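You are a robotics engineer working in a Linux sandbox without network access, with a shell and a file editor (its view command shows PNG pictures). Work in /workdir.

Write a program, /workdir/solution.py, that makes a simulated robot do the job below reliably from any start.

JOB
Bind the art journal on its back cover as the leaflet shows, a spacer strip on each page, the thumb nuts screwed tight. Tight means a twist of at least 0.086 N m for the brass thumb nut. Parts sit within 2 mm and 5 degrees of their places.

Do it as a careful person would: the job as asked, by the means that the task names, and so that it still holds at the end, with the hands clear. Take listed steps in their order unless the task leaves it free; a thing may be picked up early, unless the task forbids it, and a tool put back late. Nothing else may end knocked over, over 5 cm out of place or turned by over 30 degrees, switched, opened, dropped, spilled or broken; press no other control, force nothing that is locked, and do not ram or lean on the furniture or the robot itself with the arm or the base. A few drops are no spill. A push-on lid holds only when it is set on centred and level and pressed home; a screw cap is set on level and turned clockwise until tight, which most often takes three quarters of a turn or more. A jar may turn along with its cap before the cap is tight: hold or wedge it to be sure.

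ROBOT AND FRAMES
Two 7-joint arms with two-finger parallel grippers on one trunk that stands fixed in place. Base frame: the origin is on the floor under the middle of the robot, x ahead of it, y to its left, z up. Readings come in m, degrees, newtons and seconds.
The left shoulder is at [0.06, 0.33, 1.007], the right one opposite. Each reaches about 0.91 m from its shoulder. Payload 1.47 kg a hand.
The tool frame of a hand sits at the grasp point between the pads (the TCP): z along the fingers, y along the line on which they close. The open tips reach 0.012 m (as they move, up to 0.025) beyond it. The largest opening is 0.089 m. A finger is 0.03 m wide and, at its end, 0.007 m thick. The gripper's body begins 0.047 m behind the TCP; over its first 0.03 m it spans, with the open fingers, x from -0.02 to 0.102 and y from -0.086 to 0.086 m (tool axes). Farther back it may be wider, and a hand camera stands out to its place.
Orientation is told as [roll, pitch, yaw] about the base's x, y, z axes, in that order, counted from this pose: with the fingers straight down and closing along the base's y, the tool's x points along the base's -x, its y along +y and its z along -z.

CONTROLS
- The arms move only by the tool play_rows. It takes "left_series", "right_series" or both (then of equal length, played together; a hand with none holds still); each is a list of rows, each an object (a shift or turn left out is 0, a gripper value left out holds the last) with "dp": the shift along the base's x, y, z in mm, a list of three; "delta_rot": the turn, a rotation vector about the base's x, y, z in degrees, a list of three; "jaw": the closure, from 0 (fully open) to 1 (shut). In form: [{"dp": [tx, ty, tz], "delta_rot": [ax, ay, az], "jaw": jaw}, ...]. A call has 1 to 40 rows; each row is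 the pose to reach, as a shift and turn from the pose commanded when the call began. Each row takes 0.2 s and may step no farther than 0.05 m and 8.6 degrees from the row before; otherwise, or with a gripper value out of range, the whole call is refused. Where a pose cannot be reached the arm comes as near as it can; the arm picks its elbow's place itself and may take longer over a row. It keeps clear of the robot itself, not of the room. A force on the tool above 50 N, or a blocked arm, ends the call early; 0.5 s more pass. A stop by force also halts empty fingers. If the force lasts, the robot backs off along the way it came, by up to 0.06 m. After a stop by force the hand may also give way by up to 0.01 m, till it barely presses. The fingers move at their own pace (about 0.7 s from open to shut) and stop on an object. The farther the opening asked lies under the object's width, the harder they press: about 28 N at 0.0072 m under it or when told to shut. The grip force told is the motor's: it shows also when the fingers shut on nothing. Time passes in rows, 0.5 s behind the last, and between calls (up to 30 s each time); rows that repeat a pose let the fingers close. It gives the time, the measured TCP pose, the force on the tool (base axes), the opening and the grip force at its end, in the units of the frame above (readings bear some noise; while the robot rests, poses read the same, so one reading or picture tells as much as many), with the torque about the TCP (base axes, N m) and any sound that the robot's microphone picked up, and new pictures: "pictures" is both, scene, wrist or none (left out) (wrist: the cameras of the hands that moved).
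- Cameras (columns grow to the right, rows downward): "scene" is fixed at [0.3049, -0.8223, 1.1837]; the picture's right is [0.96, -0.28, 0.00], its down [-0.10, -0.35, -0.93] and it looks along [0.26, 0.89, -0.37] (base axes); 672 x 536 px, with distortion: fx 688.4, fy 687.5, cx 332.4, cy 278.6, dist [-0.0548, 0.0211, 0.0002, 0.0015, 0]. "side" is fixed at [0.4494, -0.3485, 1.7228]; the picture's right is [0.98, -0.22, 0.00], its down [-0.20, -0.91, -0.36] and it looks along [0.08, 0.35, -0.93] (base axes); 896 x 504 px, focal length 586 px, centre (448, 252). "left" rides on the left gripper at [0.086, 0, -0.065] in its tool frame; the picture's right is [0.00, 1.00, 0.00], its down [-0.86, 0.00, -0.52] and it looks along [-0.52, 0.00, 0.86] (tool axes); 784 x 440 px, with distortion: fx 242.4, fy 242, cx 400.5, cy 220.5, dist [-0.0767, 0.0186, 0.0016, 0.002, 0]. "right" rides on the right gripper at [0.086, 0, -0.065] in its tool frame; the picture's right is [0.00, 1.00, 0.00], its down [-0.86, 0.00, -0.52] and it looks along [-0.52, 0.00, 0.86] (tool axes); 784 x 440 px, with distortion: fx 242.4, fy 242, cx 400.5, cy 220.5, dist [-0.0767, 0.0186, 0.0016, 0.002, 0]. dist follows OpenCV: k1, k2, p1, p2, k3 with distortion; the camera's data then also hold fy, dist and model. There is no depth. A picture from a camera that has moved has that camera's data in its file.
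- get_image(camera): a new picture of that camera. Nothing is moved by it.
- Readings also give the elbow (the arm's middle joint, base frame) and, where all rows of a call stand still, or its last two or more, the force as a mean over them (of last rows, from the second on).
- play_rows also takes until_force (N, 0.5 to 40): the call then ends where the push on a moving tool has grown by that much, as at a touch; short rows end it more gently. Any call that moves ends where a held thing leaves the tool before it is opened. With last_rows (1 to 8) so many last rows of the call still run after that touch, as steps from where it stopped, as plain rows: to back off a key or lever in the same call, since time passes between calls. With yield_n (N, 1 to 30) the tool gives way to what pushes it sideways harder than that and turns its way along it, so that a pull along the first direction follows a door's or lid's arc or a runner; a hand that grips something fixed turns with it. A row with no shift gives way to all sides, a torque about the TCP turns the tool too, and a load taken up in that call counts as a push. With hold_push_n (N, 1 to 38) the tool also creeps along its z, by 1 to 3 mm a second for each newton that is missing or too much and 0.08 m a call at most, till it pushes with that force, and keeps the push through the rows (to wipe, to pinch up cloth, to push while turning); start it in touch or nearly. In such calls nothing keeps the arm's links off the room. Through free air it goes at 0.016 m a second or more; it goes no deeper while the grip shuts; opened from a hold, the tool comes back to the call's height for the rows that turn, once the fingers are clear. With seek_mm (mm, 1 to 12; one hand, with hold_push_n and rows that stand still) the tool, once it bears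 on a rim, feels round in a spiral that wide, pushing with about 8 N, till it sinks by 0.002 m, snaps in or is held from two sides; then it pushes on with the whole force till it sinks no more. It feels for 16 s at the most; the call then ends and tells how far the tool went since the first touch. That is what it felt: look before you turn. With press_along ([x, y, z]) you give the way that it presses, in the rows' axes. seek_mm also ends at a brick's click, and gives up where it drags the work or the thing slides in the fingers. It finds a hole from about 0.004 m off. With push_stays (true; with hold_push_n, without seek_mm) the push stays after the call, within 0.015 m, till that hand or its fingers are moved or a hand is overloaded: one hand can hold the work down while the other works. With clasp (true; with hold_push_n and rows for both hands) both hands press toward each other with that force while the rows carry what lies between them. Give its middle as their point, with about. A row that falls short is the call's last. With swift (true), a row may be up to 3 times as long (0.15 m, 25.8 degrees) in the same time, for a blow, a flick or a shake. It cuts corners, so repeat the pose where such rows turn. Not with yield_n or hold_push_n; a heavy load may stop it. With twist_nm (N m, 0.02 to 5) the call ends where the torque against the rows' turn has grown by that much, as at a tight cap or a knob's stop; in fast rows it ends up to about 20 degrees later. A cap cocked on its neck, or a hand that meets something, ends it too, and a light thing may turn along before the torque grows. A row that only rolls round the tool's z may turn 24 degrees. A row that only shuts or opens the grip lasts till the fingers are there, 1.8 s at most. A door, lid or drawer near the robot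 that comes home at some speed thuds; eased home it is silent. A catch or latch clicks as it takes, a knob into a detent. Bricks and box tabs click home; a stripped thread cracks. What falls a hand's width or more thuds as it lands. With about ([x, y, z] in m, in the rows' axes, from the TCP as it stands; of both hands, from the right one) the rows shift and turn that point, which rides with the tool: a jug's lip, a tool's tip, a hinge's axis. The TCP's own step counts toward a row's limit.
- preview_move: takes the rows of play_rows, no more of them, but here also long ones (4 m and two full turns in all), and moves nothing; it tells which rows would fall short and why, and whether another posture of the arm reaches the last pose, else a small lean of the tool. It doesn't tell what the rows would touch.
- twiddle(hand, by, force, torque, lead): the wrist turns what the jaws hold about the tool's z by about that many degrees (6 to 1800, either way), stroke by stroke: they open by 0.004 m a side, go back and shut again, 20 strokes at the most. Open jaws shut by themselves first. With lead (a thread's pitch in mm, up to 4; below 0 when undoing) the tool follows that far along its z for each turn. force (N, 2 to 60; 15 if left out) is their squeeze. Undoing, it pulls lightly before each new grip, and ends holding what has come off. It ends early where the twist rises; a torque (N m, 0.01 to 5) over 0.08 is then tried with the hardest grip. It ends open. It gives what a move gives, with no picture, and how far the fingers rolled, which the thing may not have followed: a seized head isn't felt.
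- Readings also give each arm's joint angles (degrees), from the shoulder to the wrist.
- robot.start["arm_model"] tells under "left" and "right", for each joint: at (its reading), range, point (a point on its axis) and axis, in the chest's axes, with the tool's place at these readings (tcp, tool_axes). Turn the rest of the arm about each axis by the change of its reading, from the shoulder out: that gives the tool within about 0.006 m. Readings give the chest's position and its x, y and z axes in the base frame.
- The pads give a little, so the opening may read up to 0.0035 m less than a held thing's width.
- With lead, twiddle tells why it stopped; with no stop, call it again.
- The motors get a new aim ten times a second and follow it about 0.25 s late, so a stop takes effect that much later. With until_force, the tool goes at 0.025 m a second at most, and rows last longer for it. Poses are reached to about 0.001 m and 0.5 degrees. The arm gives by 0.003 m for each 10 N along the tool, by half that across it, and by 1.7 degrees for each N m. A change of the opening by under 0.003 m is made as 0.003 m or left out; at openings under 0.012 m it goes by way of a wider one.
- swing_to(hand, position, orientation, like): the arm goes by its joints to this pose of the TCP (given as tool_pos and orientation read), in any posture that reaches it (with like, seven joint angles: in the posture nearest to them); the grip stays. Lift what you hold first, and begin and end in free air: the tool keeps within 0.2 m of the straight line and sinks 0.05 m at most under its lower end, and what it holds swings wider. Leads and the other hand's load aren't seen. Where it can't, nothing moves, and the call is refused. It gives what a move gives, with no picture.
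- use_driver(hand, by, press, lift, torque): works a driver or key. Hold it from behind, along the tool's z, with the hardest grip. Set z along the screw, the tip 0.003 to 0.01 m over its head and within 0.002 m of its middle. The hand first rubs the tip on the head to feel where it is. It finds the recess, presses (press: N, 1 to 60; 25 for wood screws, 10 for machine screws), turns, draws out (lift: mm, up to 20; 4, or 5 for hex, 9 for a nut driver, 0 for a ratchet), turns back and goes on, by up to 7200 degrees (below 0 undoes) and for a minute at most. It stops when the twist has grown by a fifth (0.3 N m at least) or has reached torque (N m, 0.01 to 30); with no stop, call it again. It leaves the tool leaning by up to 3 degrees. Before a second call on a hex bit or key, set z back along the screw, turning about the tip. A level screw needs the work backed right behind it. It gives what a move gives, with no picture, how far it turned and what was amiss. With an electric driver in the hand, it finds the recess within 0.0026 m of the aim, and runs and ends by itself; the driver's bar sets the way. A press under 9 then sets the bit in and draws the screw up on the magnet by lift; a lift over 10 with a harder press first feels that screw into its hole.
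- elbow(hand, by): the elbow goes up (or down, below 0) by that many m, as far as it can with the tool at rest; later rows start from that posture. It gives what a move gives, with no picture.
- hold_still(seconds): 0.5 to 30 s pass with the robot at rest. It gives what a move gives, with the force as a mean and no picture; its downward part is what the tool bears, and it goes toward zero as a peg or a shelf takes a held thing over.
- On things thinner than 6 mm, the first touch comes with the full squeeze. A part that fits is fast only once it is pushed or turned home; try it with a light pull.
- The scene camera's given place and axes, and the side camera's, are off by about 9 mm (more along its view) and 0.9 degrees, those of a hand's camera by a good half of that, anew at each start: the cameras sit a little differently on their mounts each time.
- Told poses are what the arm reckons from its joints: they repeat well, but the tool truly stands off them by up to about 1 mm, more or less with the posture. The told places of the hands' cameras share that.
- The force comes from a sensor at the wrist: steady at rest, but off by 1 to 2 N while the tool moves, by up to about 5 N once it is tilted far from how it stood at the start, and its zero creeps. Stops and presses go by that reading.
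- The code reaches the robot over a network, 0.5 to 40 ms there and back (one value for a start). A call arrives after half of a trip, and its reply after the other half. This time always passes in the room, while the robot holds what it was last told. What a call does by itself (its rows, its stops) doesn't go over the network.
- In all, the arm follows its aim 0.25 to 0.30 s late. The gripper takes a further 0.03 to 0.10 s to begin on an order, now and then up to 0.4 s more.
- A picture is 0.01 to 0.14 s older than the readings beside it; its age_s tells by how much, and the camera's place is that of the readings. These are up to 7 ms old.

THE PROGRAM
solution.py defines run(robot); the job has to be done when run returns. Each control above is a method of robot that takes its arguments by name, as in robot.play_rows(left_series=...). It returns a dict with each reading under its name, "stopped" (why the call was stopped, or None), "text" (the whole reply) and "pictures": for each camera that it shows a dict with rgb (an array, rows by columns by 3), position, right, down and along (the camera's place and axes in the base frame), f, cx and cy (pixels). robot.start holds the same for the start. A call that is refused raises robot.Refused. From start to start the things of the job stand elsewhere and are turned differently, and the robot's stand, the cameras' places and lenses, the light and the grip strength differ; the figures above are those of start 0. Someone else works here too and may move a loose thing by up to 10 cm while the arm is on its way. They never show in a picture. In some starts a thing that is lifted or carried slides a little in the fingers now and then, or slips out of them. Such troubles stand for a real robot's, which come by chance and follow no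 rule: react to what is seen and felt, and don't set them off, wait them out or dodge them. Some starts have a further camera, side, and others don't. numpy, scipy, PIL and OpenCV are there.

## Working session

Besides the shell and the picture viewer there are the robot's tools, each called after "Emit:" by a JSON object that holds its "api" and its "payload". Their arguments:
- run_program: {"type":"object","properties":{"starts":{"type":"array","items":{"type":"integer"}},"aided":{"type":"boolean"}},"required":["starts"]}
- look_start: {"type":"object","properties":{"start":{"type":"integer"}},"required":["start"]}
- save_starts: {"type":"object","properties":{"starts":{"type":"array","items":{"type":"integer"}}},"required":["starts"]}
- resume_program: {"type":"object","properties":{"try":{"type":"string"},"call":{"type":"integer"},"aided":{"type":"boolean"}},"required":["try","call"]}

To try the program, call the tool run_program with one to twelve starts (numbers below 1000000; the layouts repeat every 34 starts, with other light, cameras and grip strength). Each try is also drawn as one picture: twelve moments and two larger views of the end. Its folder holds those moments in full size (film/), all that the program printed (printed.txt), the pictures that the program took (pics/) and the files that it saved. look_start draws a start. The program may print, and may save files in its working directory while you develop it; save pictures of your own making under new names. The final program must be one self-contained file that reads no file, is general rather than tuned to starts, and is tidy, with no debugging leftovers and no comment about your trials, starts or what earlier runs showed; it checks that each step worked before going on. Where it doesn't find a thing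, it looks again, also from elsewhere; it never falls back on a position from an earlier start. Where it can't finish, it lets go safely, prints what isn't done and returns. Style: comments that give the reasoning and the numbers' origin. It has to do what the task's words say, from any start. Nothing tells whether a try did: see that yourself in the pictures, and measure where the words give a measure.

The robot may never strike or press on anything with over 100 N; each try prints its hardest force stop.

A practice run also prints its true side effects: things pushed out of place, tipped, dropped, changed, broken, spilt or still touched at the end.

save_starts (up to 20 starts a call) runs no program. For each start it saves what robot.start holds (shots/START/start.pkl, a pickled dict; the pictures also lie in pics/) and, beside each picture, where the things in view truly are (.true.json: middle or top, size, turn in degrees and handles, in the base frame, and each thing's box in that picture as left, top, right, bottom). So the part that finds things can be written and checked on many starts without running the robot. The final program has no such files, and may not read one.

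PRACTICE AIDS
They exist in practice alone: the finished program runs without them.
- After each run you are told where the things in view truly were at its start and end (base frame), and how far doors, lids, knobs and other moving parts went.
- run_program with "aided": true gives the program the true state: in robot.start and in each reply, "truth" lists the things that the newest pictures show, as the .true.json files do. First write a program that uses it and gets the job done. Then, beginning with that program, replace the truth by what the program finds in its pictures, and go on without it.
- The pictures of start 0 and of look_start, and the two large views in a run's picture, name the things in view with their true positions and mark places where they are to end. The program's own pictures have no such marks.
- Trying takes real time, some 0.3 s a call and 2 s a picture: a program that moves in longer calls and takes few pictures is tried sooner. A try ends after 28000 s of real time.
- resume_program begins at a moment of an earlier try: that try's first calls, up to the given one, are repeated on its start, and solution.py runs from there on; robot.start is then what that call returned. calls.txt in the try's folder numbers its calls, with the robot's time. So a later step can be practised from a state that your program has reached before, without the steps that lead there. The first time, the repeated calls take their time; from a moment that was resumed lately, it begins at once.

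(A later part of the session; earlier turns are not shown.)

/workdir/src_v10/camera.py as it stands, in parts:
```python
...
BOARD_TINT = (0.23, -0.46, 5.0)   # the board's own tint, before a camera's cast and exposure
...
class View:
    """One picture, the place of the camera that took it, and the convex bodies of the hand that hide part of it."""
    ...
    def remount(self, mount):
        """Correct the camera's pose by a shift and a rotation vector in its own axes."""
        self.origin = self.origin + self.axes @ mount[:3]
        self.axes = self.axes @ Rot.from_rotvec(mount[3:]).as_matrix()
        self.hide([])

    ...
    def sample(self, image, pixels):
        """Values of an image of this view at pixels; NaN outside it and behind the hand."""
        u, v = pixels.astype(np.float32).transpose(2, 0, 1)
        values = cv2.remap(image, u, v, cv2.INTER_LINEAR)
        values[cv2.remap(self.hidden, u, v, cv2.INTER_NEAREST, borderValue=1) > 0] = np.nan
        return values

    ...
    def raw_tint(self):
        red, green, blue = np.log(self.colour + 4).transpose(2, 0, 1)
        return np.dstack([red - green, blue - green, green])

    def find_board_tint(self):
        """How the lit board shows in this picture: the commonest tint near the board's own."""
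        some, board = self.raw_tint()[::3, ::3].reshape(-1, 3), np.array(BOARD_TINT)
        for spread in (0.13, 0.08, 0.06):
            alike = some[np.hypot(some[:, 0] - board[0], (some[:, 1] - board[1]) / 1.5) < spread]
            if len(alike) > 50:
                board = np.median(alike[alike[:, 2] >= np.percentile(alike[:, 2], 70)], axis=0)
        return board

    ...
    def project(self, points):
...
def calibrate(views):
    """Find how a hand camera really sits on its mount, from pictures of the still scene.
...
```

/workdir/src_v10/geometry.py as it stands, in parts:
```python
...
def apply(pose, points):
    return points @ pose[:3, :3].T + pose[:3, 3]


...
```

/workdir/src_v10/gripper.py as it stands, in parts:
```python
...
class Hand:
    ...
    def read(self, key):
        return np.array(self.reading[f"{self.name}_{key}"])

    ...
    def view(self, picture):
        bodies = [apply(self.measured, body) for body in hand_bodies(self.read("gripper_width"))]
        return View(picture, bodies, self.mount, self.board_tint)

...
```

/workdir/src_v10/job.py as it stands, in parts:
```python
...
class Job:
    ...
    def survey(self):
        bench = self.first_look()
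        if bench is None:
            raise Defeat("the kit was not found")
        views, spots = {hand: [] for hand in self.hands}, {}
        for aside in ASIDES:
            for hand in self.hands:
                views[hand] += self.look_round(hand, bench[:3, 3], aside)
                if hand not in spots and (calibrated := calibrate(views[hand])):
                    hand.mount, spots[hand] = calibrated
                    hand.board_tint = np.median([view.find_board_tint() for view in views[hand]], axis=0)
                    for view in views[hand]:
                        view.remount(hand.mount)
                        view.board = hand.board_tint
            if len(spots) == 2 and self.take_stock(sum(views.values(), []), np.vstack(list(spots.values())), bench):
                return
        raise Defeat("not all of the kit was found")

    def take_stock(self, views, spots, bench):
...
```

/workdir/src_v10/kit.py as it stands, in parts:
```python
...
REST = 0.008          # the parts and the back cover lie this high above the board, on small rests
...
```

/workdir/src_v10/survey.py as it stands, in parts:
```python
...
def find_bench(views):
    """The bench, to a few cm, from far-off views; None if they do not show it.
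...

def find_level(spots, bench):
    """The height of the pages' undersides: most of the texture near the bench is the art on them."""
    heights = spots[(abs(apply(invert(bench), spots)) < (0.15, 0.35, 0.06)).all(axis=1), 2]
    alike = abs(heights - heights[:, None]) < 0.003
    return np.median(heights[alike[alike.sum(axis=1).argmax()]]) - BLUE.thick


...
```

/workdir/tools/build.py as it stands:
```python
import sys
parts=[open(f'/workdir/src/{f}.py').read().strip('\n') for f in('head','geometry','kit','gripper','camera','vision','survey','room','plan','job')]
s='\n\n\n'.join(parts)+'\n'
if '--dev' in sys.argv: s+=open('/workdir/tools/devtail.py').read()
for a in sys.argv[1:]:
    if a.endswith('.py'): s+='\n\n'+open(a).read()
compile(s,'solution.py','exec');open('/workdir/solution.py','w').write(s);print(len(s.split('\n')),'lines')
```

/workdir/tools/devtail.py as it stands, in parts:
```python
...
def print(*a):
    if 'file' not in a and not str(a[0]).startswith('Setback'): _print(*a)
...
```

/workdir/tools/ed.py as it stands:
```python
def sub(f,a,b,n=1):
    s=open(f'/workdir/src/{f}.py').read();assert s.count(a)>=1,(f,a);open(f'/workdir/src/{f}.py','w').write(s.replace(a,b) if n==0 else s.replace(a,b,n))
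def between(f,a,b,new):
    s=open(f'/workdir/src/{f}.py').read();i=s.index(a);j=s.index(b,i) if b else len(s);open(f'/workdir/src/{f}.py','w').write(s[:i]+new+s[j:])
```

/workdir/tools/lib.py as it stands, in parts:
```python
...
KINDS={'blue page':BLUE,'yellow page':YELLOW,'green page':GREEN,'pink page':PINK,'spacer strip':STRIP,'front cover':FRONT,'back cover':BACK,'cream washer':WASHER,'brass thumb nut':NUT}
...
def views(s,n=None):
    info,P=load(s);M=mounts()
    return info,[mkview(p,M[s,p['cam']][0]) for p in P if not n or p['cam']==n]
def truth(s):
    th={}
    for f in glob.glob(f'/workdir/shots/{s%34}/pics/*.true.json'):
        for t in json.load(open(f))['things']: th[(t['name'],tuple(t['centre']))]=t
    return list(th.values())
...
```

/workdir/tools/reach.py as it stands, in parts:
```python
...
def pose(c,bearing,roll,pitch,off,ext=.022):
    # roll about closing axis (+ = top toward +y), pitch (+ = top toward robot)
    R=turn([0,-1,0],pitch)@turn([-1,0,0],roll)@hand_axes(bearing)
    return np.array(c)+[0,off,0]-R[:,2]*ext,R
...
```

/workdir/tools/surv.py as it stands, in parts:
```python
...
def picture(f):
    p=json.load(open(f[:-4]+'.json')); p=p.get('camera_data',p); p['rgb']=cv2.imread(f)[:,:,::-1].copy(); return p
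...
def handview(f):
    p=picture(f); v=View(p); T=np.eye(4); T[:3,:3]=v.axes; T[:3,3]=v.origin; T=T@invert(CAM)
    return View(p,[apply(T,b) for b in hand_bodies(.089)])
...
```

```bash
cd /workdir; cat > /tmp/e.py <<'E'
exec(open('/workdir/tools/ed.py').read())
sub('camera','''    def find_board_tint(self):
        """How the lit board shows in this picture: the commonest tint near the board's own."""
        some, board = self.raw_tint()[::3, ::3].reshape(-1, 3), np.array(BOARD_TINT)
''','''    def find_board_tint(self, board=BOARD_TINT):
        """How the lit board shows in this picture: the commonest tint near a first guess."""
        some = self.raw_tint()[::3, ::3].reshape(-1, 3)
''')
sub('survey','''def find_level(spots, bench):''','''def board_tint_in(views, bench):
    """How the lit board shows to one camera. It makes up half of what lies round the book, and the parts'
    colours scatter to all sides of its own, so the median there is a first guess that holds under any cast."""
    points = apply(bench, np.array([*product(np.arange(-0.11, 0.08, 0.004), np.arange(-0.27, 0.27, 0.004), [-REST])]))
    guess = np.nanmedian([view.sample(view.raw_tint(), view.project(points)[None])[0] for view in views], axis=(0, 1))
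    return np.median([view.find_board_tint(guess) for view in views], axis=0)


def find_level(spots, bench):''')
sub('job','''np.median([view.find_board_tint() for view in views[hand]], axis=0)''','''board_tint_in(views[hand], bench)''')
E
python3 /tmp/e.py; diff -r src src_v10
cat > /tmp/t2.py <<'E'
import sys
exec(open('/workdir/tools/surv.py').read())
import multiprocessing as mp
cv2.setNumThreads(1)
def cast(v,g):
    if g is not None: v.rgb=np.clip(v.rgb*np.exp(g),0,255).astype(np.uint8)
    return v
def one(a):
    d,casts=a
    cam=lambda f: os.path.basename(f)[:-4].split('_')[-1]
    F=sorted(glob.glob(d+'/pics/*.png'),key=lambda f:int(os.path.basename(f).split('_')[0]))
    first=[cast(handview(f) if f.endswith(('left.png','right.png')) else View(picture(f)),casts.get(cam(f))) for f in F if os.path.basename(f).startswith('000')]
    later=[f for f in F if not os.path.basename(f).startswith('000')][:12]
    bench=find_bench(first); out=d[-12:]+' '
    if bench is None: return out+' no bench '+str(casts)
    V=[];S=[]
    for n in ('right','left'):
        vs=[cast(handview(f),casts.get(n)) for f in later if f.endswith(n+'.png')]
        c=calibrate(vs)
        if c is None: return out+' no calibration'
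        old=np.median([v.find_board_tint() for v in vs],axis=0); tint=board_tint_in(vs,bench)
        out+=f'{n} {tint} d {tint-old} '
        for v in vs: v.remount(c[0]); v.board=tint
        V+=vs; S.append(c[1])
    job=Job.__new__(Job); ok=job.take_stock(V,np.vstack(S),bench)
    T=truth(int(d.split('start')[-1])); worst=0
    for p in job.loose:
        c=[np.hypot(*(np.array(t['centre'][:2])-p.pose[:2,3])) for t in T if KINDS.get(t['name']) is p.kind]
        worst=max(worst,min(c) if c else -1)
    return out+f'{ok} n={len(job.loose)} worst {worst*1e3:.1f}'
if __name__=='__main__':
    D=sorted(glob.glob('/workdir/runs/02[78]_*'))
    if sys.argv[1]=='plain': A=[(d,{}) for d in D]
    else:
        r=np.random.default_rng(int(sys.argv[1]))
        A=[(d,{n:np.array([r.uniform(-.22,.22),0,r.uniform(-.22,.22)])-.05 for n in ('scene','side','left','right')}) for d in D if '939650' not in d]
    with mp.Pool(2) as p:
        for a,o in zip(A,p.imap(one,A)): print(o,flush=True)
E
time python3 /tmp/t2.py plain
```

```text
diff -r src/camera.py src_v10/camera.py
54,56c54,56
<     def find_board_tint(self, board=BOARD_TINT):
<         """How the lit board shows in this picture: the commonest tint near a first guess."""
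<         some = self.raw_tint()[::3, ::3].reshape(-1, 3)
---
>     def find_board_tint(self):
>         """How the lit board shows in this picture: the commonest tint near the board's own."""
>         some, board = self.raw_tint()[::3, ::3].reshape(-1, 3), np.array(BOARD_TINT)
diff -r src/job.py src_v10/job.py
71c71
<                     hand.board_tint = board_tint_in(views[hand], bench)
---
>                     hand.board_tint = np.median([view.find_board_tint() for view in views[hand]], axis=0)
diff -r src/survey.py src_v10/survey.py
23,30d22
< def board_tint_in(views, bench):
<     """How the lit board shows to one camera. It makes up half of what lies round the book, and the parts'
<     colours scatter to all sides of its own, so the median there is a first guess that holds under any cast."""
<     points = apply(bench, np.array([*product(np.arange(-0.11, 0.08, 0.004), np.arange(-0.27, 0.27, 0.004), [-REST])]))
<     guess = np.nanmedian([view.sample(view.raw_tint(), view.project(points)[None])[0] for view in views], axis=(0, 1))
<     return np.median([view.find_board_tint(guess) for view in views], axis=0)
< 
< 
_start288003 right [ 0.219 -0.385  5.124] d [0. 0. 0.] left [ 0.217 -0.358  5.134] d [0. 0. 0.] True n=13 worst 1.8
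_start402850 right [ 0.239 -0.449  4.882] d [ 0. -0. -0.] left [ 0.251 -0.454  4.981] d [ 0. -0. -0.] True n=13 worst 1.7
_start697385 right [ 0.248 -0.421  5.181] d [ 0. -0. -0.] left [ 0.225 -0.403  5.116] d [0. 0. 0.] True n=13 worst 0.8
_start729823 right [ 0.256 -0.443  5.067] d [ 0. -0. -0.] left [ 0.208 -0.405  5.252] d [-0.  0.  0.] True n=13 worst 1.6
_start772619 right [ 0.217 -0.422  5.194] d [ 0. -0. -0.] left [ 0.225 -0.405  5.238] d [ 0. -0. -0.] True n=13 worst 0.5
_start827702 right [ 0.175 -0.391  5.07 ] d [-0.     0.     0.001] left [ 0.23  -0.409  5.145] d [-0. -0. -0.] True n=13 worst 1.4
_start829820 right [ 0.205 -0.339  5.159] d [-0. -0.  0.] left [ 0.212 -0.356  5.146] d [-0.    -0.     0.001] True n=13 worst 1.2
_start889305 right [ 0.231 -0.397  5.095] d [ 0. -0.  0.] left [ 0.166 -0.344  5.12 ] d [-0.     0.     0.001] True n=13 worst 0.8
_start940920 right [ 0.261 -0.435  4.997] d [ 0. -0. -0.] left [ 0.236 -0.413  4.988] d [ 0. -0. -0.] True n=13 worst 1.0
_start178150 right [ 0.196 -0.443  4.997] d [-0.     0.     0.001] left [ 0.212 -0.427  4.981] d [ 0.  0. -0.] True n=13 worst 1.3
_start280870 right [ 0.205 -0.393  5.175] d [ 0. -0. -0.] left [ 0.234 -0.408  5.111] d [ 0.    -0.    -0.002] True n=13 worst 1.1
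8_start35725 right [ 0.232 -0.47   5.028] d [ 0.    -0.    -0.001] left [ 0.211 -0.425  5.042] d [0. 0. 0.] True n=13 worst 0.8
_start522165 right [ 0.19  -0.389  5.027] d [ 0. -0. -0.] left [ 0.211 -0.417  5.102] d [-0.  0.  0.] True n=13 worst 1.3
_start593933 right [ 0.258 -0.457  4.81 ] d [ 0. -0. -0.] left [ 0.22  -0.435  4.995] d [-0.  0.  0.] True n=13 worst 1.1
8_start61199 right [ 0.245 -0.439  4.874] d [ 0.    -0.    -0.001] left [ 0.219 -0.406  5.069] d [ 0. -0. -0.] True n=13 worst 1.0
_start726442 right [ 0.207 -0.368  5.142] d [0. 0. 0.] left [ 0.22  -0.378  5.231] d [ 0.    -0.    -0.002] True n=13 worst 1.6
_start867912 right [ 0.203 -0.396  4.996] d [ 0. -0. -0.] left [ 0.202 -0.375  5.204] d [0.    0.    0.001] True n=13 worst 2.1
_start939650 right [ 0.221 -0.378  4.934] d [ 0.  0. -0.] left [ 0.008 -0.299  5.011] d [-0.127  0.052  0.365] True n=13 worst 1.3
real	1m16.892s
user	2m29.490s
sys	0m1.336s
```

```bash
cd /workdir; time python3 /tmp/t2.py 1; python3 /tmp/t2.py 2; sed -n 60,200p src/gripper.py
```

```text
_start288003 right [ 0.361 -0.425  5.071] d [ 0.    -0.    -0.001] left [ 0.136 -0.391  5.081] d [-0.  0.  0.] True n=13 worst 1.7
_start402850 right [ 0.154 -0.469  4.829] d [-0.  0.  0.] left [ 0.179 -0.334  4.931] d [-0.  0.  0.] True n=13 worst 1.7
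_start697385 right [ 0.242 -0.217  5.128] d [-0.06   0.095  0.051] left [ 0.334 -0.498  5.063] d [ 0.    -0.    -0.001] True n=13 worst 0.8
_start729823 right [ 0.262 -0.606  5.019] d [ 0.003 -0.006  0.002] left [ 0.062 -0.205  5.198] d [-0.123  0.172  0.332] True n=13 worst 1.5
_start772619 right [ 0.199 -0.607  5.146] d [ 0. -0. -0.] left [ 0.026 -0.393  5.189] d [-0.129  0.054  0.498] True n=13 worst 0.5
_start827702 right [ 0.181 -0.285  5.015] d [-0.  0.  0.] left [ 0.377 -0.407  5.092] d [0.126 0.024 0.019] True n=13 worst 1.5
_start829820 right [ 0.072 -0.517  5.112] d [-0.     0.001  0.003] left [ 0.079 -0.227  5.094] d [-0.081  0.074  0.213] True n=13 worst 1.3
_start889305 right [ 0.294 -0.304  5.042] d [ 0. -0. -0.] left [ 0.068 -0.554  5.079] d [-0.006  0.005  0.03 ] True n=13 worst 0.8
_start940920 right [ 0.111 -0.445  4.946] d [-0.  0.  0.] left [ 0.369 -0.219  4.925] d [ 0.136  0.178 -0.015] True n=13 worst 1.1
_start178150 right [ 0.339 -0.282  4.939] d [ 0.091  0.079 -0.029] left [ 0.287 -0.25   4.928] d [0.05  0.152 0.018] True n=13 worst 1.5
_start280870 right [ 0.346 -0.536  5.124] d [ 0.005 -0.005  0.002] left [ 0.378 -0.594  5.062] d [ 0.118 -0.266 -0.085] True n=13 worst 1.1
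8_start35725 right [ 0.13  -0.504  4.977] d [-0.     0.     0.001] left [ 0.167 -0.634  4.991] d [ 0.002 -0.002  0.021] True n=13 worst 0.9
_start522165 right [ 0.35  -0.337  4.973] d [ 0.092  0.067 -0.172] left [ 0.278 -0.448  5.052] d [ 0. -0. -0.] True n=13 worst 1.2
_start593933 right [ 0.154 -0.636  4.76 ] d [ 0.003 -0.     0.041] left [ 0.435 -0.544  4.942] d [ 0.114 -0.269 -0.075] True n=13 worst 1.1
8_start61199 right [ 0.315 -0.458  4.821] d [ 0.    -0.    -0.003] left [ 0.165 -0.442  5.018] d [-0.    -0.     0.001] True n=13 worst 1.1
_start726442 right [ 0.039 -0.494  5.097] d [-0.023  0.03   0.153] left [ 0.198 -0.435  5.182] d [-0.     0.     0.001] True n=13 worst 1.6
_start867912 right [ 0.33  -0.287  4.942] d [ 0.082  0.078 -0.124] left [ 0.404 -0.261  5.137] d [ 0.181  0.078 -0.037] True n=13 worst 2.2
_start288003 right [ 0.084 -0.574  5.077] d [-0.014  0.027  0.093] left [ 0.259 -0.26   5.08 ] d [ 0. -0. -0.] True n=13 worst 1.9
_start402850 right [ 0.206 -0.396  4.829] d [ 0. -0.  0.] left [ 0.223 -0.381  4.931] d [ 0.  0. -0.] True n=13 worst 1.8
_start697385 right [ 0.418 -0.311  5.11 ] d [ 0.123  0.008 -0.138] left [ 0.159 -0.399  5.065] d [-0.     0.     0.001] True n=13 worst 0.8
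_start729823 right [ 0.128 -0.28   5.015] d [-0.     0.001  0.005] left [ 0.039 -0.574  5.202] d [-0.082  0.016  0.412] True n=13 worst 1.5
_start772619 right [ 0.376 -0.452  5.123] d [ 0.044 -0.014 -0.04 ] left [ 0.234 -0.369  5.183] d [ 0. -0. -0.] True n=13 worst 0.6
_start827702 right [ 0.185 -0.512  5.022] d [ 0. -0.  0.] left [ 0.314 -0.479  5.093] d [ 0. -0. -0.] True n=13 worst 1.4
_start829820 right [ 0.156 -0.137  5.104] d [-0.109  0.19   0.085] left [ 0.383 -0.213  5.091] d [ 0.183  0.203 -0.069] True n=13 worst 1.2
_start889305 right [ 0.277 -0.561  5.046] d [ 0.001 -0.002 -0.   ] left [ 0.024 -0.48   5.078] d [-0.028  0.026  0.133] True n=13 worst 0.9
_start940920 right [ 0.264 -0.251  4.942] d [ 0.    -0.    -0.001] left [ 0.232 -0.362  4.935] d [ 0.    -0.    -0.001] True n=13 worst 1.2
_start178150 right [ 0.279 -0.423  4.94 ] d [ 0.    -0.    -0.001] left [ 0.414 -0.543  4.931] d [ 0.118 -0.277 -0.078] True n=13 worst 1.3
_start280870 right [-0.007 -0.254  5.123] d [-0.119  0.181  0.096] left [ 0.024 -0.495  5.065] d [-0.126  0.025  0.489] True n=13 worst 1.0
8_start35725 right [ 0.185 -0.528  4.975] d [ 0. -0. -0.] left [ 0.133 -0.616  4.991] d [-0.001 -0.002  0.002] True n=13 worst 0.9
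_start522165 right [ 0.237 -0.481  4.972] d [ 0. -0. -0.] left [ 0.186 -0.502  5.053] d [0. 0. 0.] True n=13 worst 1.5
_start593933 right [ 0.071 -0.59   4.76 ] d [-0.03   0.026  0.129] left [ 0.248 -0.321  4.941] d [ 0. -0. -0.] True n=13 worst 1.1
8_start61199 right [ 0.451 -0.386  4.821] d [ 0.112  0.057 -0.074] left [ 0.346 -0.597  5.019] d [ 0.116 -0.272 -0.098] True n=13 worst 1.0
_start726442 right [ 0.348 -0.349  5.087] d [ 0.    -0.    -0.001] left [ 0.197 -0.248  5.179] d [-0.     0.    -0.002] True n=13 worst 1.5
_start867912 right [ 0.369 -0.374  4.942] d [ 0.103  0.019 -0.06 ] left [ 0.402 -0.572  5.14 ] d [ 0.133 -0.253 -0.145] True n=13 worst 2.3
        self.robot, self.name, self.reading = robot, name, robot.start
        self.side = 1 if name == "left" else -1
        arm = robot.start["arm_model"][name]
        shoulder, elbow, wrist = (np.array(arm["point"][joint]) for joint in (0, 3, 4))
        self.shoulder = shoulder + robot.start["chest position"]
        self.arm_length = np.linalg.norm(elbow - shoulder) + np.linalg.norm(wrist - elbow)
        along = self.measured[:3, 2]
        self.wrist_behind = (arm["tcp"] - wrist) @ along
        self.wrist_beside = np.linalg.norm(np.cross(arm["tcp"] - wrist, along))
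        self.aim, self.readings_taken = self.measured, 1
        self.opening = WIDEST
        self.mount, self.board_tint = np.zeros(6), None
        # Out of the other arm's way: at shoulder height, a forearm ahead and a little outward.
        self.parking = hand_pose(self.shoulder + (0.45, 0.16 * self.side, 0), -90 * self.side)

    def read(self, key):
        return np.array(self.reading[f"{self.name}_{key}"])

    @property
    def measured(self):
        pose = shift(self.read("tool_pos"))
        pose[:3, :3] = Rot.from_euler("xyz", self.read("orientation"), degrees=True).as_matrix()
        return pose @ TOLD_ZERO

    @property
    def bearing(self):
        return bearing_and_lean(self.aim)[0]

    def holds(self, kind):
        """Whether the jaws, told to grip, stand as wide as this part. The pads give by up to 3.5 mm,
        and a page that is held askew is narrower still."""
        less = 0.006 if kind.width > 0.03 else 0.0035
        return self.opening < kind.width - 0.005 and -less < self.read("gripper_width") - kind.width < 0.002

    def unfold(self):
        """Go to the parking place with the elbow up and the joints in the middle of their ranges.
        From a posture with the elbow out, the first joint meets its stop on the way across the bench."""
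        angles = Rot.from_matrix((self.parking @ TOLD_ZERO)[:3, :3]).as_euler("xyz", degrees=True)
        self.reading = self.robot.swing_to(hand=self.name, position=list(self.parking[:3, 3]), orientation=list(angles),
                                           like=[0, 0, 0, 100, 0, 80, -90])
        self.follow(self.parking, self.reading["stopped"])

    def spare_reach(self, pose):
        """By how many m the arm is longer than this pose needs; below 0 it falls short.

        The wrist joint can lie anywhere on a circle round the tool's axis. A pose with the camera
        within 40 degrees of facing the shoulder is too near the last joint's stop and counts as out of reach.
        """
        outward = pose[:3, 3] - self.shoulder
        bearing = bearing_and_lean(pose)[0]
        if abs(bearing - azimuth(outward)) > 140 or abs(bearing) > 170:
            return -1.0
        along = outward @ pose[:3, 2] - self.wrist_behind
        across = np.linalg.norm(np.cross(outward, pose[:3, 2])) - self.wrist_beside
        return self.arm_length - np.hypot(along, across)

    def play(self, poses, opening=None, **options):
        """Go through the poses, a row each. Returns why the arm was stopped, or None."""
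        for first in range(0, len(poses), 40):
            chunk = poses[first:first + 40]
            rows = [{"dp": list(1000 * (pose[:3, 3] - self.aim[:3, 3])), "delta_rot": list(turn_between(self.aim, pose))}
                    for pose in chunk]
            if opening is not None:
                self.opening = min(opening, WIDEST)
                rows[0]["jaw"] = 1 - self.opening / WIDEST
            self.reading = self.robot.play_rows(**{f"{self.name}_series": rows}, **options)
            self.follow(chunk[-1], self.reading["stopped"])
            if self.reading["stopped"] or distance(self.aim, chunk[-1]) > 0.01:
                return self.reading["stopped"] or FELL_SHORT
        return None

    def follow(self, goal, stopped):
        """Keep track of the commanded pose, which the rows count from and no reading tells.

        A move ends some 0.4 mm off it at random, so readings are averaged in; where the robot
        itself has changed the aim, the average starts anew.
        """
        measured = self.measured
        off, turned = measured[:3, 3] - goal[:3, 3], turn_between(goal, measured)
        astray = stopped or np.linalg.norm(off) > 0.0025 or np.linalg.norm(turned) > 1.5
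        self.readings_taken = 1 if astray else min(self.readings_taken + 1, 8)
        self.aim = turn(turned / self.readings_taken) @ goal
        self.aim[:3, 3] = goal[:3, 3] + off / self.readings_taken

    def move(self, pose, opening=None, step=0.04, **options):
        return self.play(glide(self.aim, pose, step), opening, **options)

    def rise(self, by, **options):
        return self.move(shift(0, 0, by) @ self.aim, **options)

    def sink(self, pose):
        """Go down to a pose until something is touched, slowly enough to stop within a mm. Returns the height left."""
        self.move(pose, step=0.0015, until_force=3)
        return self.measured[2, 3] - pose[2, 3]

    def seek(self, goal):
        """From a touch above the goal, let the robot feel round for a hole and follow it down. Returns the height left.
        If the part were free already, it would feel round at the bottom instead; so it first has to bear a push."""
        light = self.read("wrist_force")[2]
        self.rise(-0.002)
        if self.read("wrist_force")[2] > light + 1:
            self.play([self.aim] * 2, hold_push_n=3, seek_mm=2.5, press_along=[0, 0, -1])
            self.follow(self.measured, True)
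        return self.sink(shift(0, 0, goal[2, 3] - self.aim[2, 3]) @ self.aim)

    def rub_down(self, goal, enough, widths):
        """Sink toward the goal; while more than `enough` is left, spiral out from the touch and in again, so wide
        each time, to find a hole too shallow for seek(). The arm gives 0.3 mm for each N, so this presses with 3 to 5 N.
        The book is dragged along within its 1.5 mm of play, which counts against the width. Returns the height left."""
        height = self.sink(goal)
        touch = shift(0, 0, height) @ goal
        for width in widths:
            if height > enough:
                self.play([shift(width * out * np.cos(0.9 * row), width * out * np.sin(0.9 * row), -0.0009 - 0.0007 * out) @ touch
                           for row, out in enumerate(1 - abs(np.linspace(-0.9, 1, 40)))], until_force=9)
                height = self.sink(goal)
        return height

    def set_jaws(self, opening):
        return self.play([self.aim] * 2, opening)

    def grip(self, kind):
        """Shut on a part with full force, which the jaws have from 7.2 mm under its width. On a wide part they
        are sent no farther: if one pad missed it, the other would shove it along. Tells whether they hold it."""
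        self.set_jaws(kind.width - 0.009 if kind.width > 0.03 else 0.0)
        return self.holds(kind)

    def view(self, picture):
        bodies = [apply(self.measured, body) for body in hand_bodies(self.read("gripper_width"))]
        return View(picture, bodies, self.mount, self.board_tint)

    def rest(self):
        self.reading = self.robot.hold_still(seconds=0.5)

    def look(self):
        """A picture with the arm at rest: pictures are older than the pose told with them."""
        self.rest()
        return self.view(self.robot.get_image(camera=self.name)["pictures"][self.name])
real	1m14.171s
user	2m18.604s
sys	0m1.257s
```

```bash
cd /workdir; python3 tools/build.py; cp -r src src_v11; cp solution.py final_v11.py; diff solution.py final_v10.py; python3 tools/mock.py 2>&1 | tail -5; python3 - <<'E'
import glob,random
used=[int(d.split('start')[-1]) for d in glob.glob('/workdir/runs/02[78]_*')]
left=sorted(set(range(34))-{u%34 for u in used}); print(left)
random.seed(77); random.shuffle(left)
print([l+34*random.randrange(100,29000) for l in left],left)
E
```

```text
1782 lines
391,393c391,393
<     def find_board_tint(self, board=BOARD_TINT):
<         """How the lit board shows in this picture: the commonest tint near a first guess."""
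<         some = self.raw_tint()[::3, ::3].reshape(-1, 3)
---
>     def find_board_tint(self):
>         """How the lit board shows in this picture: the commonest tint near the board's own."""
>         some, board = self.raw_tint()[::3, ::3].reshape(-1, 3), np.array(BOARD_TINT)
788,795d787
< def board_tint_in(views, bench):
<     """How the lit board shows to one camera. It makes up half of what lies round the book, and the parts'
<     colours scatter to all sides of its own, so the median there is a first guess that holds under any cast."""
<     points = apply(bench, np.array([*product(np.arange(-0.11, 0.08, 0.004), np.arange(-0.27, 0.27, 0.004), [-REST])]))
<     guess = np.nanmedian([view.sample(view.raw_tint(), view.project(points)[None])[0] for view in views], axis=(0, 1))
<     return np.median([view.find_board_tint(guess) for view in views], axis=0)
< 
< 
1304c1296
<                     hand.board_tint = board_tint_in(views[hand], bench)
---
>                     hand.board_tint = np.median([view.find_board_tint() for view in views[hand]], axis=0)
The journal is bound.
  #645 t946 r n2  (666.3 17.6 838.2) F(0.0 0.0 0.0) Tz0.00 w28.0  ['']
  #646 t949 r n14  (510.0 -489.9 1007.2) F(0.0 0.0 0.0) Tz0.00 w89.0  ['']
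  #647 t950 r n1  (510.0 -489.9 1007.2) F(0.0 0.0 0.0) Tz0.00 w89.0  ['']
END cpu 43 wall 41
[0, 2, 5, 7, 8, 9, 10, 12, 14, 15, 17, 19, 20, 22, 29, 31]
[934155, 557291, 195782, 886244, 909597, 216459, 568599, 934475, 436300, 207136, 372710, 361576, 134084, 100511, 617245, 870992] [5, 31, 10, 0, 29, 15, 17, 19, 12, 8, 2, 20, 22, 7, 9, 14]
```

Emit:
{"api": "run_program", "payload": {"starts": [939650,934155,557291,195782,886244,909597,216459,568599]}}

```text
start 939650: the program ran to its end; ended at 987 s after 535 calls; force stops 0; side effects: none; picture: runs/029_start939650/film.png
truly, at the start (base frame, m): blue page middle [0.542, 0.161, 0.76], turned -90.0 degrees; spacer strip middle [0.528, 0.001, 0.758], turned -90.0 degrees; yellow page middle [0.626, -0.311, 0.76], turned -90.0 degrees; spacer strip middle [0.528, -0.151, 0.758], turned -90.0 degrees; green page middle [0.71, 0.161, 0.76], turned -90.0 degrees; spacer strip middle [0.572, 0.001, 0.758], turned -90.0 degrees; pink page middle [0.626, 0.161, 0.76], turned -90.0 degrees; spacer strip middle [0.572, -0.151, 0.758], turned -90.0 degrees; front cover middle [0.71, -0.311, 0.758], turned -90.0 degrees; cream washer middle [0.542, -0.28, 0.758], turned -90.0 degrees; cream washer middle [0.542, -0.34, 0.758], turned -90.0 degrees; brass thumb nut middle [0.711, -0.181, 0.755], turned -78.0 degrees; brass thumb nut middle [0.523, -0.415, 0.746], turned -30.0 degrees; letter y block middle [0.591, -0.453, 0.762], turned -90.0 degrees; letter k block middle [0.591, -0.501, 0.762], turned -90.0 degrees; letter e block middle [0.646, -0.453, 0.762], turned -90.0 degrees
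truly, at the end (base frame, m): blue page middle [0.648, -0.075, 0.763], turned -90.0 degrees; spacer strip middle [0.668, -0.075, 0.775], turned -90.0 degrees; yellow page middle [0.648, -0.075, 0.768], turned -90.0 degrees; spacer strip middle [0.668, -0.076, 0.78], turned -90.0 degrees; green page middle [0.648, -0.076, 0.773], turned -90.0 degrees; spacer strip middle [0.667, -0.075, 0.764], turned -90.0 degrees; pink page middle [0.649, -0.076, 0.779], turned -90.0 degrees; spacer strip middle [0.667, -0.075, 0.769], turned -90.0 degrees; front cover middle [0.649, -0.076, 0.783], turned -90.0 degrees; cream washer middle [0.667, -0.117, 0.786], turned -92.0 degrees; cream washer middle [0.668, -0.034, 0.786], turned -91.0 degrees; brass thumb nut middle [0.667, -0.117, 0.794], turned -62.0 degrees; brass thumb nut middle [0.668, -0.033, 0.793], turned -63.0 degrees; letter k block middle [0.591, -0.501, 0.762], turned -90.0 degrees; letter y block middle [0.591, -0.453, 0.762], turned -90.0 degrees; letter u block middle [0.591, -0.549, 0.762], turned -90.0 degrees
Setback: the thumb nut is not where it was
The journal is bound.

start 934155: the program ran to its end; ended at 910 s after 494 calls; force stops 0; side effects: none; picture: runs/029_start934155/film.png
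truly, at the start (base frame, m): blue page middle [0.592, 0.111, 0.76], turned -90.0 degrees; spacer strip middle [0.578, -0.049, 0.758], turned -90.0 degrees; yellow page middle [0.676, -0.361, 0.76], turned -90.0 degrees; spacer strip middle [0.578, -0.201, 0.758], turned -90.0 degrees; green page middle [0.76, 0.111, 0.76], turned -90.0 degrees; spacer strip middle [0.622, -0.049, 0.758], turned -90.0 degrees; pink page middle [0.676, 0.111, 0.76], turned -90.0 degrees; spacer strip middle [0.622, -0.201, 0.758], turned -90.0 degrees; front cover middle [0.76, -0.361, 0.758], turned -90.0 degrees; cream washer middle [0.592, -0.33, 0.758], turned -90.0 degrees; cream washer middle [0.592, -0.39, 0.758], turned -90.0 degrees; brass thumb nut middle [0.547, -0.154, 0.746], turned -91.0 degrees; brass thumb nut middle [0.769, -0.147, 0.755], turned -82.0 degrees
truly, at the end (base frame, m): blue page middle [0.699, -0.126, 0.763], turned -90.0 degrees; spacer strip middle [0.718, -0.126, 0.775], turned -90.0 degrees; yellow page middle [0.699, -0.125, 0.768], turned -90.0 degrees; spacer strip middle [0.718, -0.125, 0.78], turned -90.0 degrees; green page middle [0.699, -0.125, 0.773], turned -90.0 degrees; spacer strip middle [0.718, -0.126, 0.769], turned -90.0 degrees; pink page middle [0.699, -0.125, 0.779], turned -90.0 degrees; spacer strip middle [0.718, -0.125, 0.764], turned -90.0 degrees; front cover middle [0.699, -0.126, 0.783], turned -90.0 degrees; cream washer middle [0.717, -0.167, 0.786], turned -91.0 degrees; cream washer middle [0.718, -0.084, 0.786], turned -91.0 degrees; brass thumb nut middle [0.717, -0.083, 0.794], turned 4.0 degrees; brass thumb nut middle [0.717, -0.167, 0.794], turned -131.0 degrees; letter y block middle [0.641, -0.503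, 0.762], turned -90.0 degrees; letter k block middle [0.641, -0.551, 0.762], turned -90.0 degrees; letter u block middle [0.641, -0.599, 0.762], turned -90.0 degrees
The journal is bound.

start 557291: the program ran to its end; ended at 927 s after 516 calls; force stops 0; side effects: none; picture: runs/029_start557291/film.png
truly, at the start (base frame, m): blue page middle [0.542, 0.111, 0.76], turned -90.0 degrees; spacer strip middle [0.528, -0.049, 0.758], turned -90.0 degrees; yellow page middle [0.626, -0.361, 0.76], turned -90.0 degrees; spacer strip middle [0.528, -0.201, 0.758], turned -90.0 degrees; green page middle [0.71, 0.111, 0.76], turned -90.0 degrees; spacer strip middle [0.572, -0.049, 0.758], turned -90.0 degrees; pink page middle [0.626, 0.111, 0.76], turned -90.0 degrees; spacer strip middle [0.572, -0.201, 0.758], turned -90.0 degrees; front cover middle [0.71, -0.361, 0.758], turned -90.0 degrees; cream washer middle [0.542, -0.33, 0.758], turned -90.0 degrees; cream washer middle [0.542, -0.39, 0.758], turned -90.0 degrees; brass thumb nut middle [0.828, 0.143, 0.746], turned -113.0 degrees; brass thumb nut middle [0.68, -0.25, 0.755], turned 66.0 degrees; binding board middle [0.626, -0.125, 0.75], turned -90.0 degrees; back cover middle [0.648, -0.125, 0.776], turned -90.0 degrees; letter y block middle [0.591, -0.503, 0.762], turned -90.0 degrees
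truly, at the end (base frame, m): blue page middle [0.649, -0.125, 0.763], turned -90.0 degrees; spacer strip middle [0.668, -0.126, 0.775], turned -90.0 degrees; yellow page middle [0.649, -0.125, 0.768], turned -90.0 degrees; spacer strip middle [0.668, -0.126, 0.78], turned -90.0 degrees; green page middle [0.649, -0.125, 0.773], turned -90.0 degrees; spacer strip middle [0.668, -0.125, 0.769], turned -90.0 degrees; pink page middle [0.649, -0.126, 0.779], turned -90.0 degrees; spacer strip middle [0.668, -0.125, 0.764], turned -90.0 degrees; front cover middle [0.649, -0.126, 0.783], turned -90.0 degrees; cream washer middle [0.668, -0.167, 0.786], turned -90.0 degrees; cream washer middle [0.667, -0.083, 0.786], turned -90.0 degrees; brass thumb nut middle [0.667, -0.083, 0.793], turned -159.0 degrees; brass thumb nut middle [0.667, -0.167, 0.793], turned 55.0 degrees; letter y block middle [0.591, -0.503, 0.762], turned -90.0 degrees; letter k block middle [0.591, -0.551, 0.762], turned -90.0 degrees; letter u block middle [0.591, -0.599, 0.762], turned -90.0 degrees
The journal is bound.

start 195782: the program ran to its end; ended at 643 s after 420 calls; force stops 0; side effects: none; picture: runs/029_start195782/film.png
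truly, at the start (base frame, m): blue page middle [0.592, 0.211, 0.76], turned -90.0 degrees; spacer strip middle [0.578, 0.051, 0.758], turned -90.0 degrees; yellow page middle [0.676, -0.261, 0.76], turned -90.0 degrees; spacer strip middle [0.578, -0.101, 0.758], turned -90.0 degrees; green page middle [0.76, 0.211, 0.76], turned -90.0 degrees; spacer strip middle [0.622, 0.051, 0.758], turned -90.0 degrees; pink page middle [0.676, 0.211, 0.76], turned -90.0 degrees; spacer strip middle [0.622, -0.101, 0.758], turned -90.0 degrees; front cover middle [0.76, -0.261, 0.758], turned -90.0 degrees; cream washer middle [0.592, -0.23, 0.758], turned -90.0 degrees; cream washer middle [0.592, -0.29, 0.758], turned -90.0 degrees; brass thumb nut middle [0.708, 0.066, 0.755], turned -172.0 degrees; brass thumb nut middle [0.69, 0.098, 0.755], turned 90.0 degrees; letter y block middle [0.641, -0.403, 0.762], turned -90.0 degrees; binding board middle [0.676, -0.025, 0.75], turned -90.0 degrees; back cover middle [0.698, -0.025, 0.776], turned -90.0 degrees
truly, at the end (base frame, m): blue page middle [0.697, -0.025, 0.763], turned -89.0 degrees; spacer strip middle [0.578, 0.051, 0.758], turned -90.0 degrees; yellow page middle [0.697, -0.025, 0.768], turned -89.0 degrees; spacer strip middle [0.716, -0.025, 0.775], turned -89.0 degrees; green page middle [0.697, -0.025, 0.773], turned -89.0 degrees; spacer strip middle [0.716, -0.024, 0.764], turned -89.0 degrees; pink page middle [0.698, -0.024, 0.779], turned -89.0 degrees; spacer strip middle [0.716, -0.025, 0.769], turned -89.0 degrees; front cover middle [0.76, -0.261, 0.758], turned -90.0 degrees; cream washer middle [0.592, -0.23, 0.758], turned -90.0 degrees; cream washer middle [0.592, -0.29, 0.758], turned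 -90.0 degrees; brass thumb nut middle [0.708, 0.066, 0.755], turned -172.0 degrees; brass thumb nut middle [0.69, 0.098, 0.755], turned 90.0 degrees; letter u block middle [0.641, -0.499, 0.762], turned -90.0 degrees; letter k block middle [0.641, -0.451, 0.762], turned -90.0 degrees; letter y block middle [0.641, -0.403, 0.762], turned -90.0 degrees
Not done, since the spacer strip cannot be found. Still to be put on: spacer strip, front cover, washer, washer, thumb nut, thumb nut.

start 886244: the program ran to its end; ended at 1049 s after 580 calls; force stops 0; side effects: none; picture: runs/029_start886244/film.png
truly, at the start (base frame, m): blue page middle [0.542, 0.211, 0.76], turned -90.0 degrees; spacer strip middle [0.528, 0.051, 0.758], turned -90.0 degrees; yellow page middle [0.626, -0.261, 0.76], turned -90.0 degrees; spacer strip middle [0.528, -0.101, 0.758], turned -90.0 degrees; green page middle [0.71, 0.211, 0.76], turned -90.0 degrees; spacer strip middle [0.572, 0.051, 0.758], turned -90.0 degrees; pink page middle [0.626, 0.211, 0.76], turned -90.0 degrees; spacer strip middle [0.572, -0.101, 0.758], turned -90.0 degrees; front cover middle [0.71, -0.261, 0.758], turned -90.0 degrees; cream washer middle [0.542, -0.23, 0.758], turned -90.0 degrees; cream washer middle [0.542, -0.29, 0.758], turned -90.0 degrees; brass thumb nut middle [0.717, -0.012, 0.755], turned -136.0 degrees; brass thumb nut middle [0.572, -0.326, 0.755], turned 106.0 degrees; letter y block middle [0.591, -0.403, 0.762], turned -90.0 degrees; letter k block middle [0.591, -0.451, 0.762], turned -90.0 degrees; letter e block middle [0.646, -0.403, 0.762], turned -90.0 degrees
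truly, at the end (base frame, m): blue page middle [0.648, -0.027, 0.763], turned -90.0 degrees; spacer strip middle [0.667, -0.027, 0.775], turned -90.0 degrees; yellow page middle [0.648, -0.027, 0.768], turned -90.0 degrees; spacer strip middle [0.667, -0.028, 0.78], turned -90.0 degrees; green page middle [0.648, -0.027, 0.773], turned -90.0 degrees; spacer strip middle [0.667, -0.027, 0.764], turned -90.0 degrees; pink page middle [0.648, -0.027, 0.779], turned -90.0 degrees; spacer strip middle [0.667, -0.027, 0.769], turned -90.0 degrees; front cover middle [0.648, -0.028, 0.783], turned -90.0 degrees; cream washer middle [0.666, -0.069, 0.786], turned -91.0 degrees; cream washer middle [0.666, 0.015, 0.786], turned -91.0 degrees; brass thumb nut middle [0.666, -0.069, 0.794], turned 161.0 degrees; brass thumb nut middle [0.666, 0.015, 0.793], turned 66.0 degrees; letter u block middle [0.591, -0.499, 0.762], turned -90.0 degrees; letter k block middle [0.591, -0.451, 0.762], turned -90.0 degrees; letter y block middle [0.591, -0.403, 0.762], turned -90.0 degrees
Setback: the spacer strip does not show flat on the book
Setback: the pink page did not go over the posts
The journal is bound.

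start 909597: the program ran to its end; ended at 984 s after 538 calls; force stops 0; side effects: none; picture: runs/029_start909597/film.png
truly, at the start (base frame, m): blue page middle [0.592, 0.211, 0.76], turned -90.0 degrees; spacer strip middle [0.578, 0.051, 0.758], turned -90.0 degrees; yellow page middle [0.676, -0.261, 0.76], turned -90.0 degrees; spacer strip middle [0.578, -0.101, 0.758], turned -90.0 degrees; green page middle [0.76, 0.211, 0.76], turned -90.0 degrees; spacer strip middle [0.622, 0.051, 0.758], turned -90.0 degrees; pink page middle [0.676, 0.211, 0.76], turned -90.0 degrees; spacer strip middle [0.622, -0.101, 0.758], turned -90.0 degrees; front cover middle [0.76, -0.261, 0.758], turned -90.0 degrees; cream washer middle [0.592, -0.23, 0.758], turned -90.0 degrees; cream washer middle [0.592, -0.29, 0.758], turned -90.0 degrees; brass thumb nut middle [0.829, 0.259, 0.746], turned 87.0 degrees; brass thumb nut middle [0.762, -0.019, 0.755], turned -14.0 degrees; binding board middle [0.676, -0.025, 0.75], turned -90.0 degrees; back cover middle [0.698, -0.025, 0.776], turned -90.0 degrees; letter y block middle [0.641, -0.403, 0.762], turned -90.0 degrees
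truly, at the end (base frame, m): blue page middle [0.698, -0.026, 0.763], turned -90.0 degrees; spacer strip middle [0.716, -0.026, 0.775], turned -90.0 degrees; yellow page middle [0.697, -0.026, 0.768], turned -90.0 degrees; spacer strip middle [0.716, -0.027, 0.78], turned -90.0 degrees; green page middle [0.697, -0.026, 0.773], turned -90.0 degrees; spacer strip middle [0.716, -0.026, 0.764], turned -90.0 degrees; pink page middle [0.697, -0.026, 0.779], turned -90.0 degrees; spacer strip middle [0.716, -0.026, 0.769], turned -90.0 degrees; front cover middle [0.697, -0.026, 0.783], turned -90.0 degrees; cream washer middle [0.717, -0.068, 0.786], turned -90.0 degrees; cream washer middle [0.717, 0.016, 0.786], turned -136.0 degrees; brass thumb nut middle [0.717, 0.016, 0.793], turned 24.0 degrees; brass thumb nut middle [0.717, -0.068, 0.794], turned 73.0 degrees; letter u block middle [0.641, -0.499, 0.762], turned -90.0 degrees; letter k block middle [0.641, -0.451, 0.762], turned -90.0 degrees; letter y block middle [0.641, -0.403, 0.762], turned -90.0 degrees
The journal is bound.

start 216459: the program ran to its end; ended at 979 s after 537 calls; force stops 0; side effects: none; picture: runs/029_start216459/film.png
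truly, at the start (base frame, m): blue page middle [0.542, 0.261, 0.76], turned -90.0 degrees; spacer strip middle [0.528, 0.101, 0.758], turned -90.0 degrees; yellow page middle [0.626, -0.211, 0.76], turned -90.0 degrees; spacer strip middle [0.528, -0.051, 0.758], turned -90.0 degrees; green page middle [0.71, 0.261, 0.76], turned -90.0 degrees; spacer strip middle [0.572, 0.101, 0.758], turned -90.0 degrees; pink page middle [0.626, 0.261, 0.76], turned -90.0 degrees; spacer strip middle [0.572, -0.051, 0.758], turned -90.0 degrees; front cover middle [0.71, -0.211, 0.758], turned -90.0 degrees; cream washer middle [0.542, -0.18, 0.758], turned -90.0 degrees; cream washer middle [0.542, -0.24, 0.758], turned -90.0 degrees; brass thumb nut middle [0.72, 0.047, 0.755], turned 153.0 degrees; brass thumb nut middle [0.708, -0.111, 0.755], turned -179.0 degrees; binding board middle [0.626, 0.025, 0.75], turned -90.0 degrees; back cover middle [0.648, 0.025, 0.776], turned -90.0 degrees; letter y block middle [0.591, -0.353, 0.762], turned -90.0 degrees
truly, at the end (base frame, m): blue page middle [0.648, 0.025, 0.763], turned -90.0 degrees; spacer strip middle [0.668, 0.025, 0.775], turned -90.0 degrees; yellow page middle [0.649, 0.025, 0.768], turned -90.0 degrees; spacer strip middle [0.668, 0.025, 0.78], turned -90.0 degrees; green page middle [0.649, 0.025, 0.773], turned -90.0 degrees; spacer strip middle [0.667, 0.026, 0.764], turned -90.0 degrees; pink page middle [0.649, 0.025, 0.779], turned -90.0 degrees; spacer strip middle [0.668, 0.025, 0.769], turned -90.0 degrees; front cover middle [0.649, 0.025, 0.783], turned -90.0 degrees; cream washer middle [0.668, -0.017, 0.786], turned -90.0 degrees; cream washer middle [0.667, 0.068, 0.786], turned -133.0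 degrees; brass thumb nut middle [0.667, -0.017, 0.794], turned -177.0 degrees; brass thumb nut middle [0.667, 0.067, 0.794], turned -167.0 degrees; letter u block middle [0.591, -0.449, 0.762], turned -90.0 degrees; letter k block middle [0.591, -0.401, 0.762], turned -90.0 degrees; letter s block middle [0.646, -0.449, 0.762], turned -90.0 degrees
Setback: the spacer strip does not show flat on the book
The journal is bound.

start 568599: the program ran to its end; ended at 1009 s after 568 calls; force stops 0; side effects: none; picture: runs/029_start568599/film.png
truly, at the start (base frame, m): blue page middle [0.592, 0.161, 0.76], turned -90.0 degrees; spacer strip middle [0.578, 0.001, 0.758], turned -90.0 degrees; yellow page middle [0.676, -0.311, 0.76], turned -90.0 degrees; spacer strip middle [0.578, -0.151, 0.758], turned -90.0 degrees; green page middle [0.76, 0.161, 0.76], turned -90.0 degrees; spacer strip middle [0.622, 0.001, 0.758], turned -90.0 degrees; pink page middle [0.676, 0.161, 0.76], turned -90.0 degrees; spacer strip middle [0.622, -0.151, 0.758], turned -90.0 degrees; front cover middle [0.76, -0.311, 0.758], turned -90.0 degrees; cream washer middle [0.592, -0.28, 0.758], turned -90.0 degrees; cream washer middle [0.592, -0.34, 0.758], turned -90.0 degrees; brass thumb nut middle [0.672, -0.163, 0.755], turned -124.0 degrees; brass thumb nut middle [0.838, -0.35, 0.746], turned 172.0 degrees; binding board middle [0.676, -0.075, 0.75], turned -90.0 degrees; back cover middle [0.698, -0.075, 0.776], turned -90.0 degrees; letter y block middle [0.641, -0.453, 0.762], turned -90.0 degrees
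truly, at the end (base frame, m): blue page middle [0.699, -0.075, 0.763], turned -90.0 degrees; spacer strip middle [0.718, -0.074, 0.775], turned -90.0 degrees; yellow page middle [0.699, -0.075, 0.768], turned -90.0 degrees; spacer strip middle [0.718, -0.075, 0.78], turned -90.0 degrees; green page middle [0.699, -0.075, 0.773], turned -90.0 degrees; spacer strip middle [0.718, -0.075, 0.769], turned -90.0 degrees; pink page middle [0.699, -0.075, 0.779], turned -90.0 degrees; spacer strip middle [0.718, -0.075, 0.764], turned -90.0 degrees; front cover middle [0.699, -0.075, 0.783], turned -90.0 degrees; cream washer middle [0.717, -0.117, 0.786], turned -91.0 degrees; cream washer middle [0.717, -0.033, 0.786], turned -121.0 degrees; brass thumb nut middle [0.717, -0.117, 0.794], turned -116.0 degrees; brass thumb nut middle [0.717, -0.033, 0.793], turned 158.0 degrees; letter k block middle [0.641, -0.501, 0.762], turned -90.0 degrees; letter y block middle [0.641, -0.453, 0.762], turned -90.0 degrees; letter u block middle [0.641, -0.549, 0.762], turned -90.0 degrees
Setback: the thumb nut cannot be brought to the book yet
The journal is bound.
```

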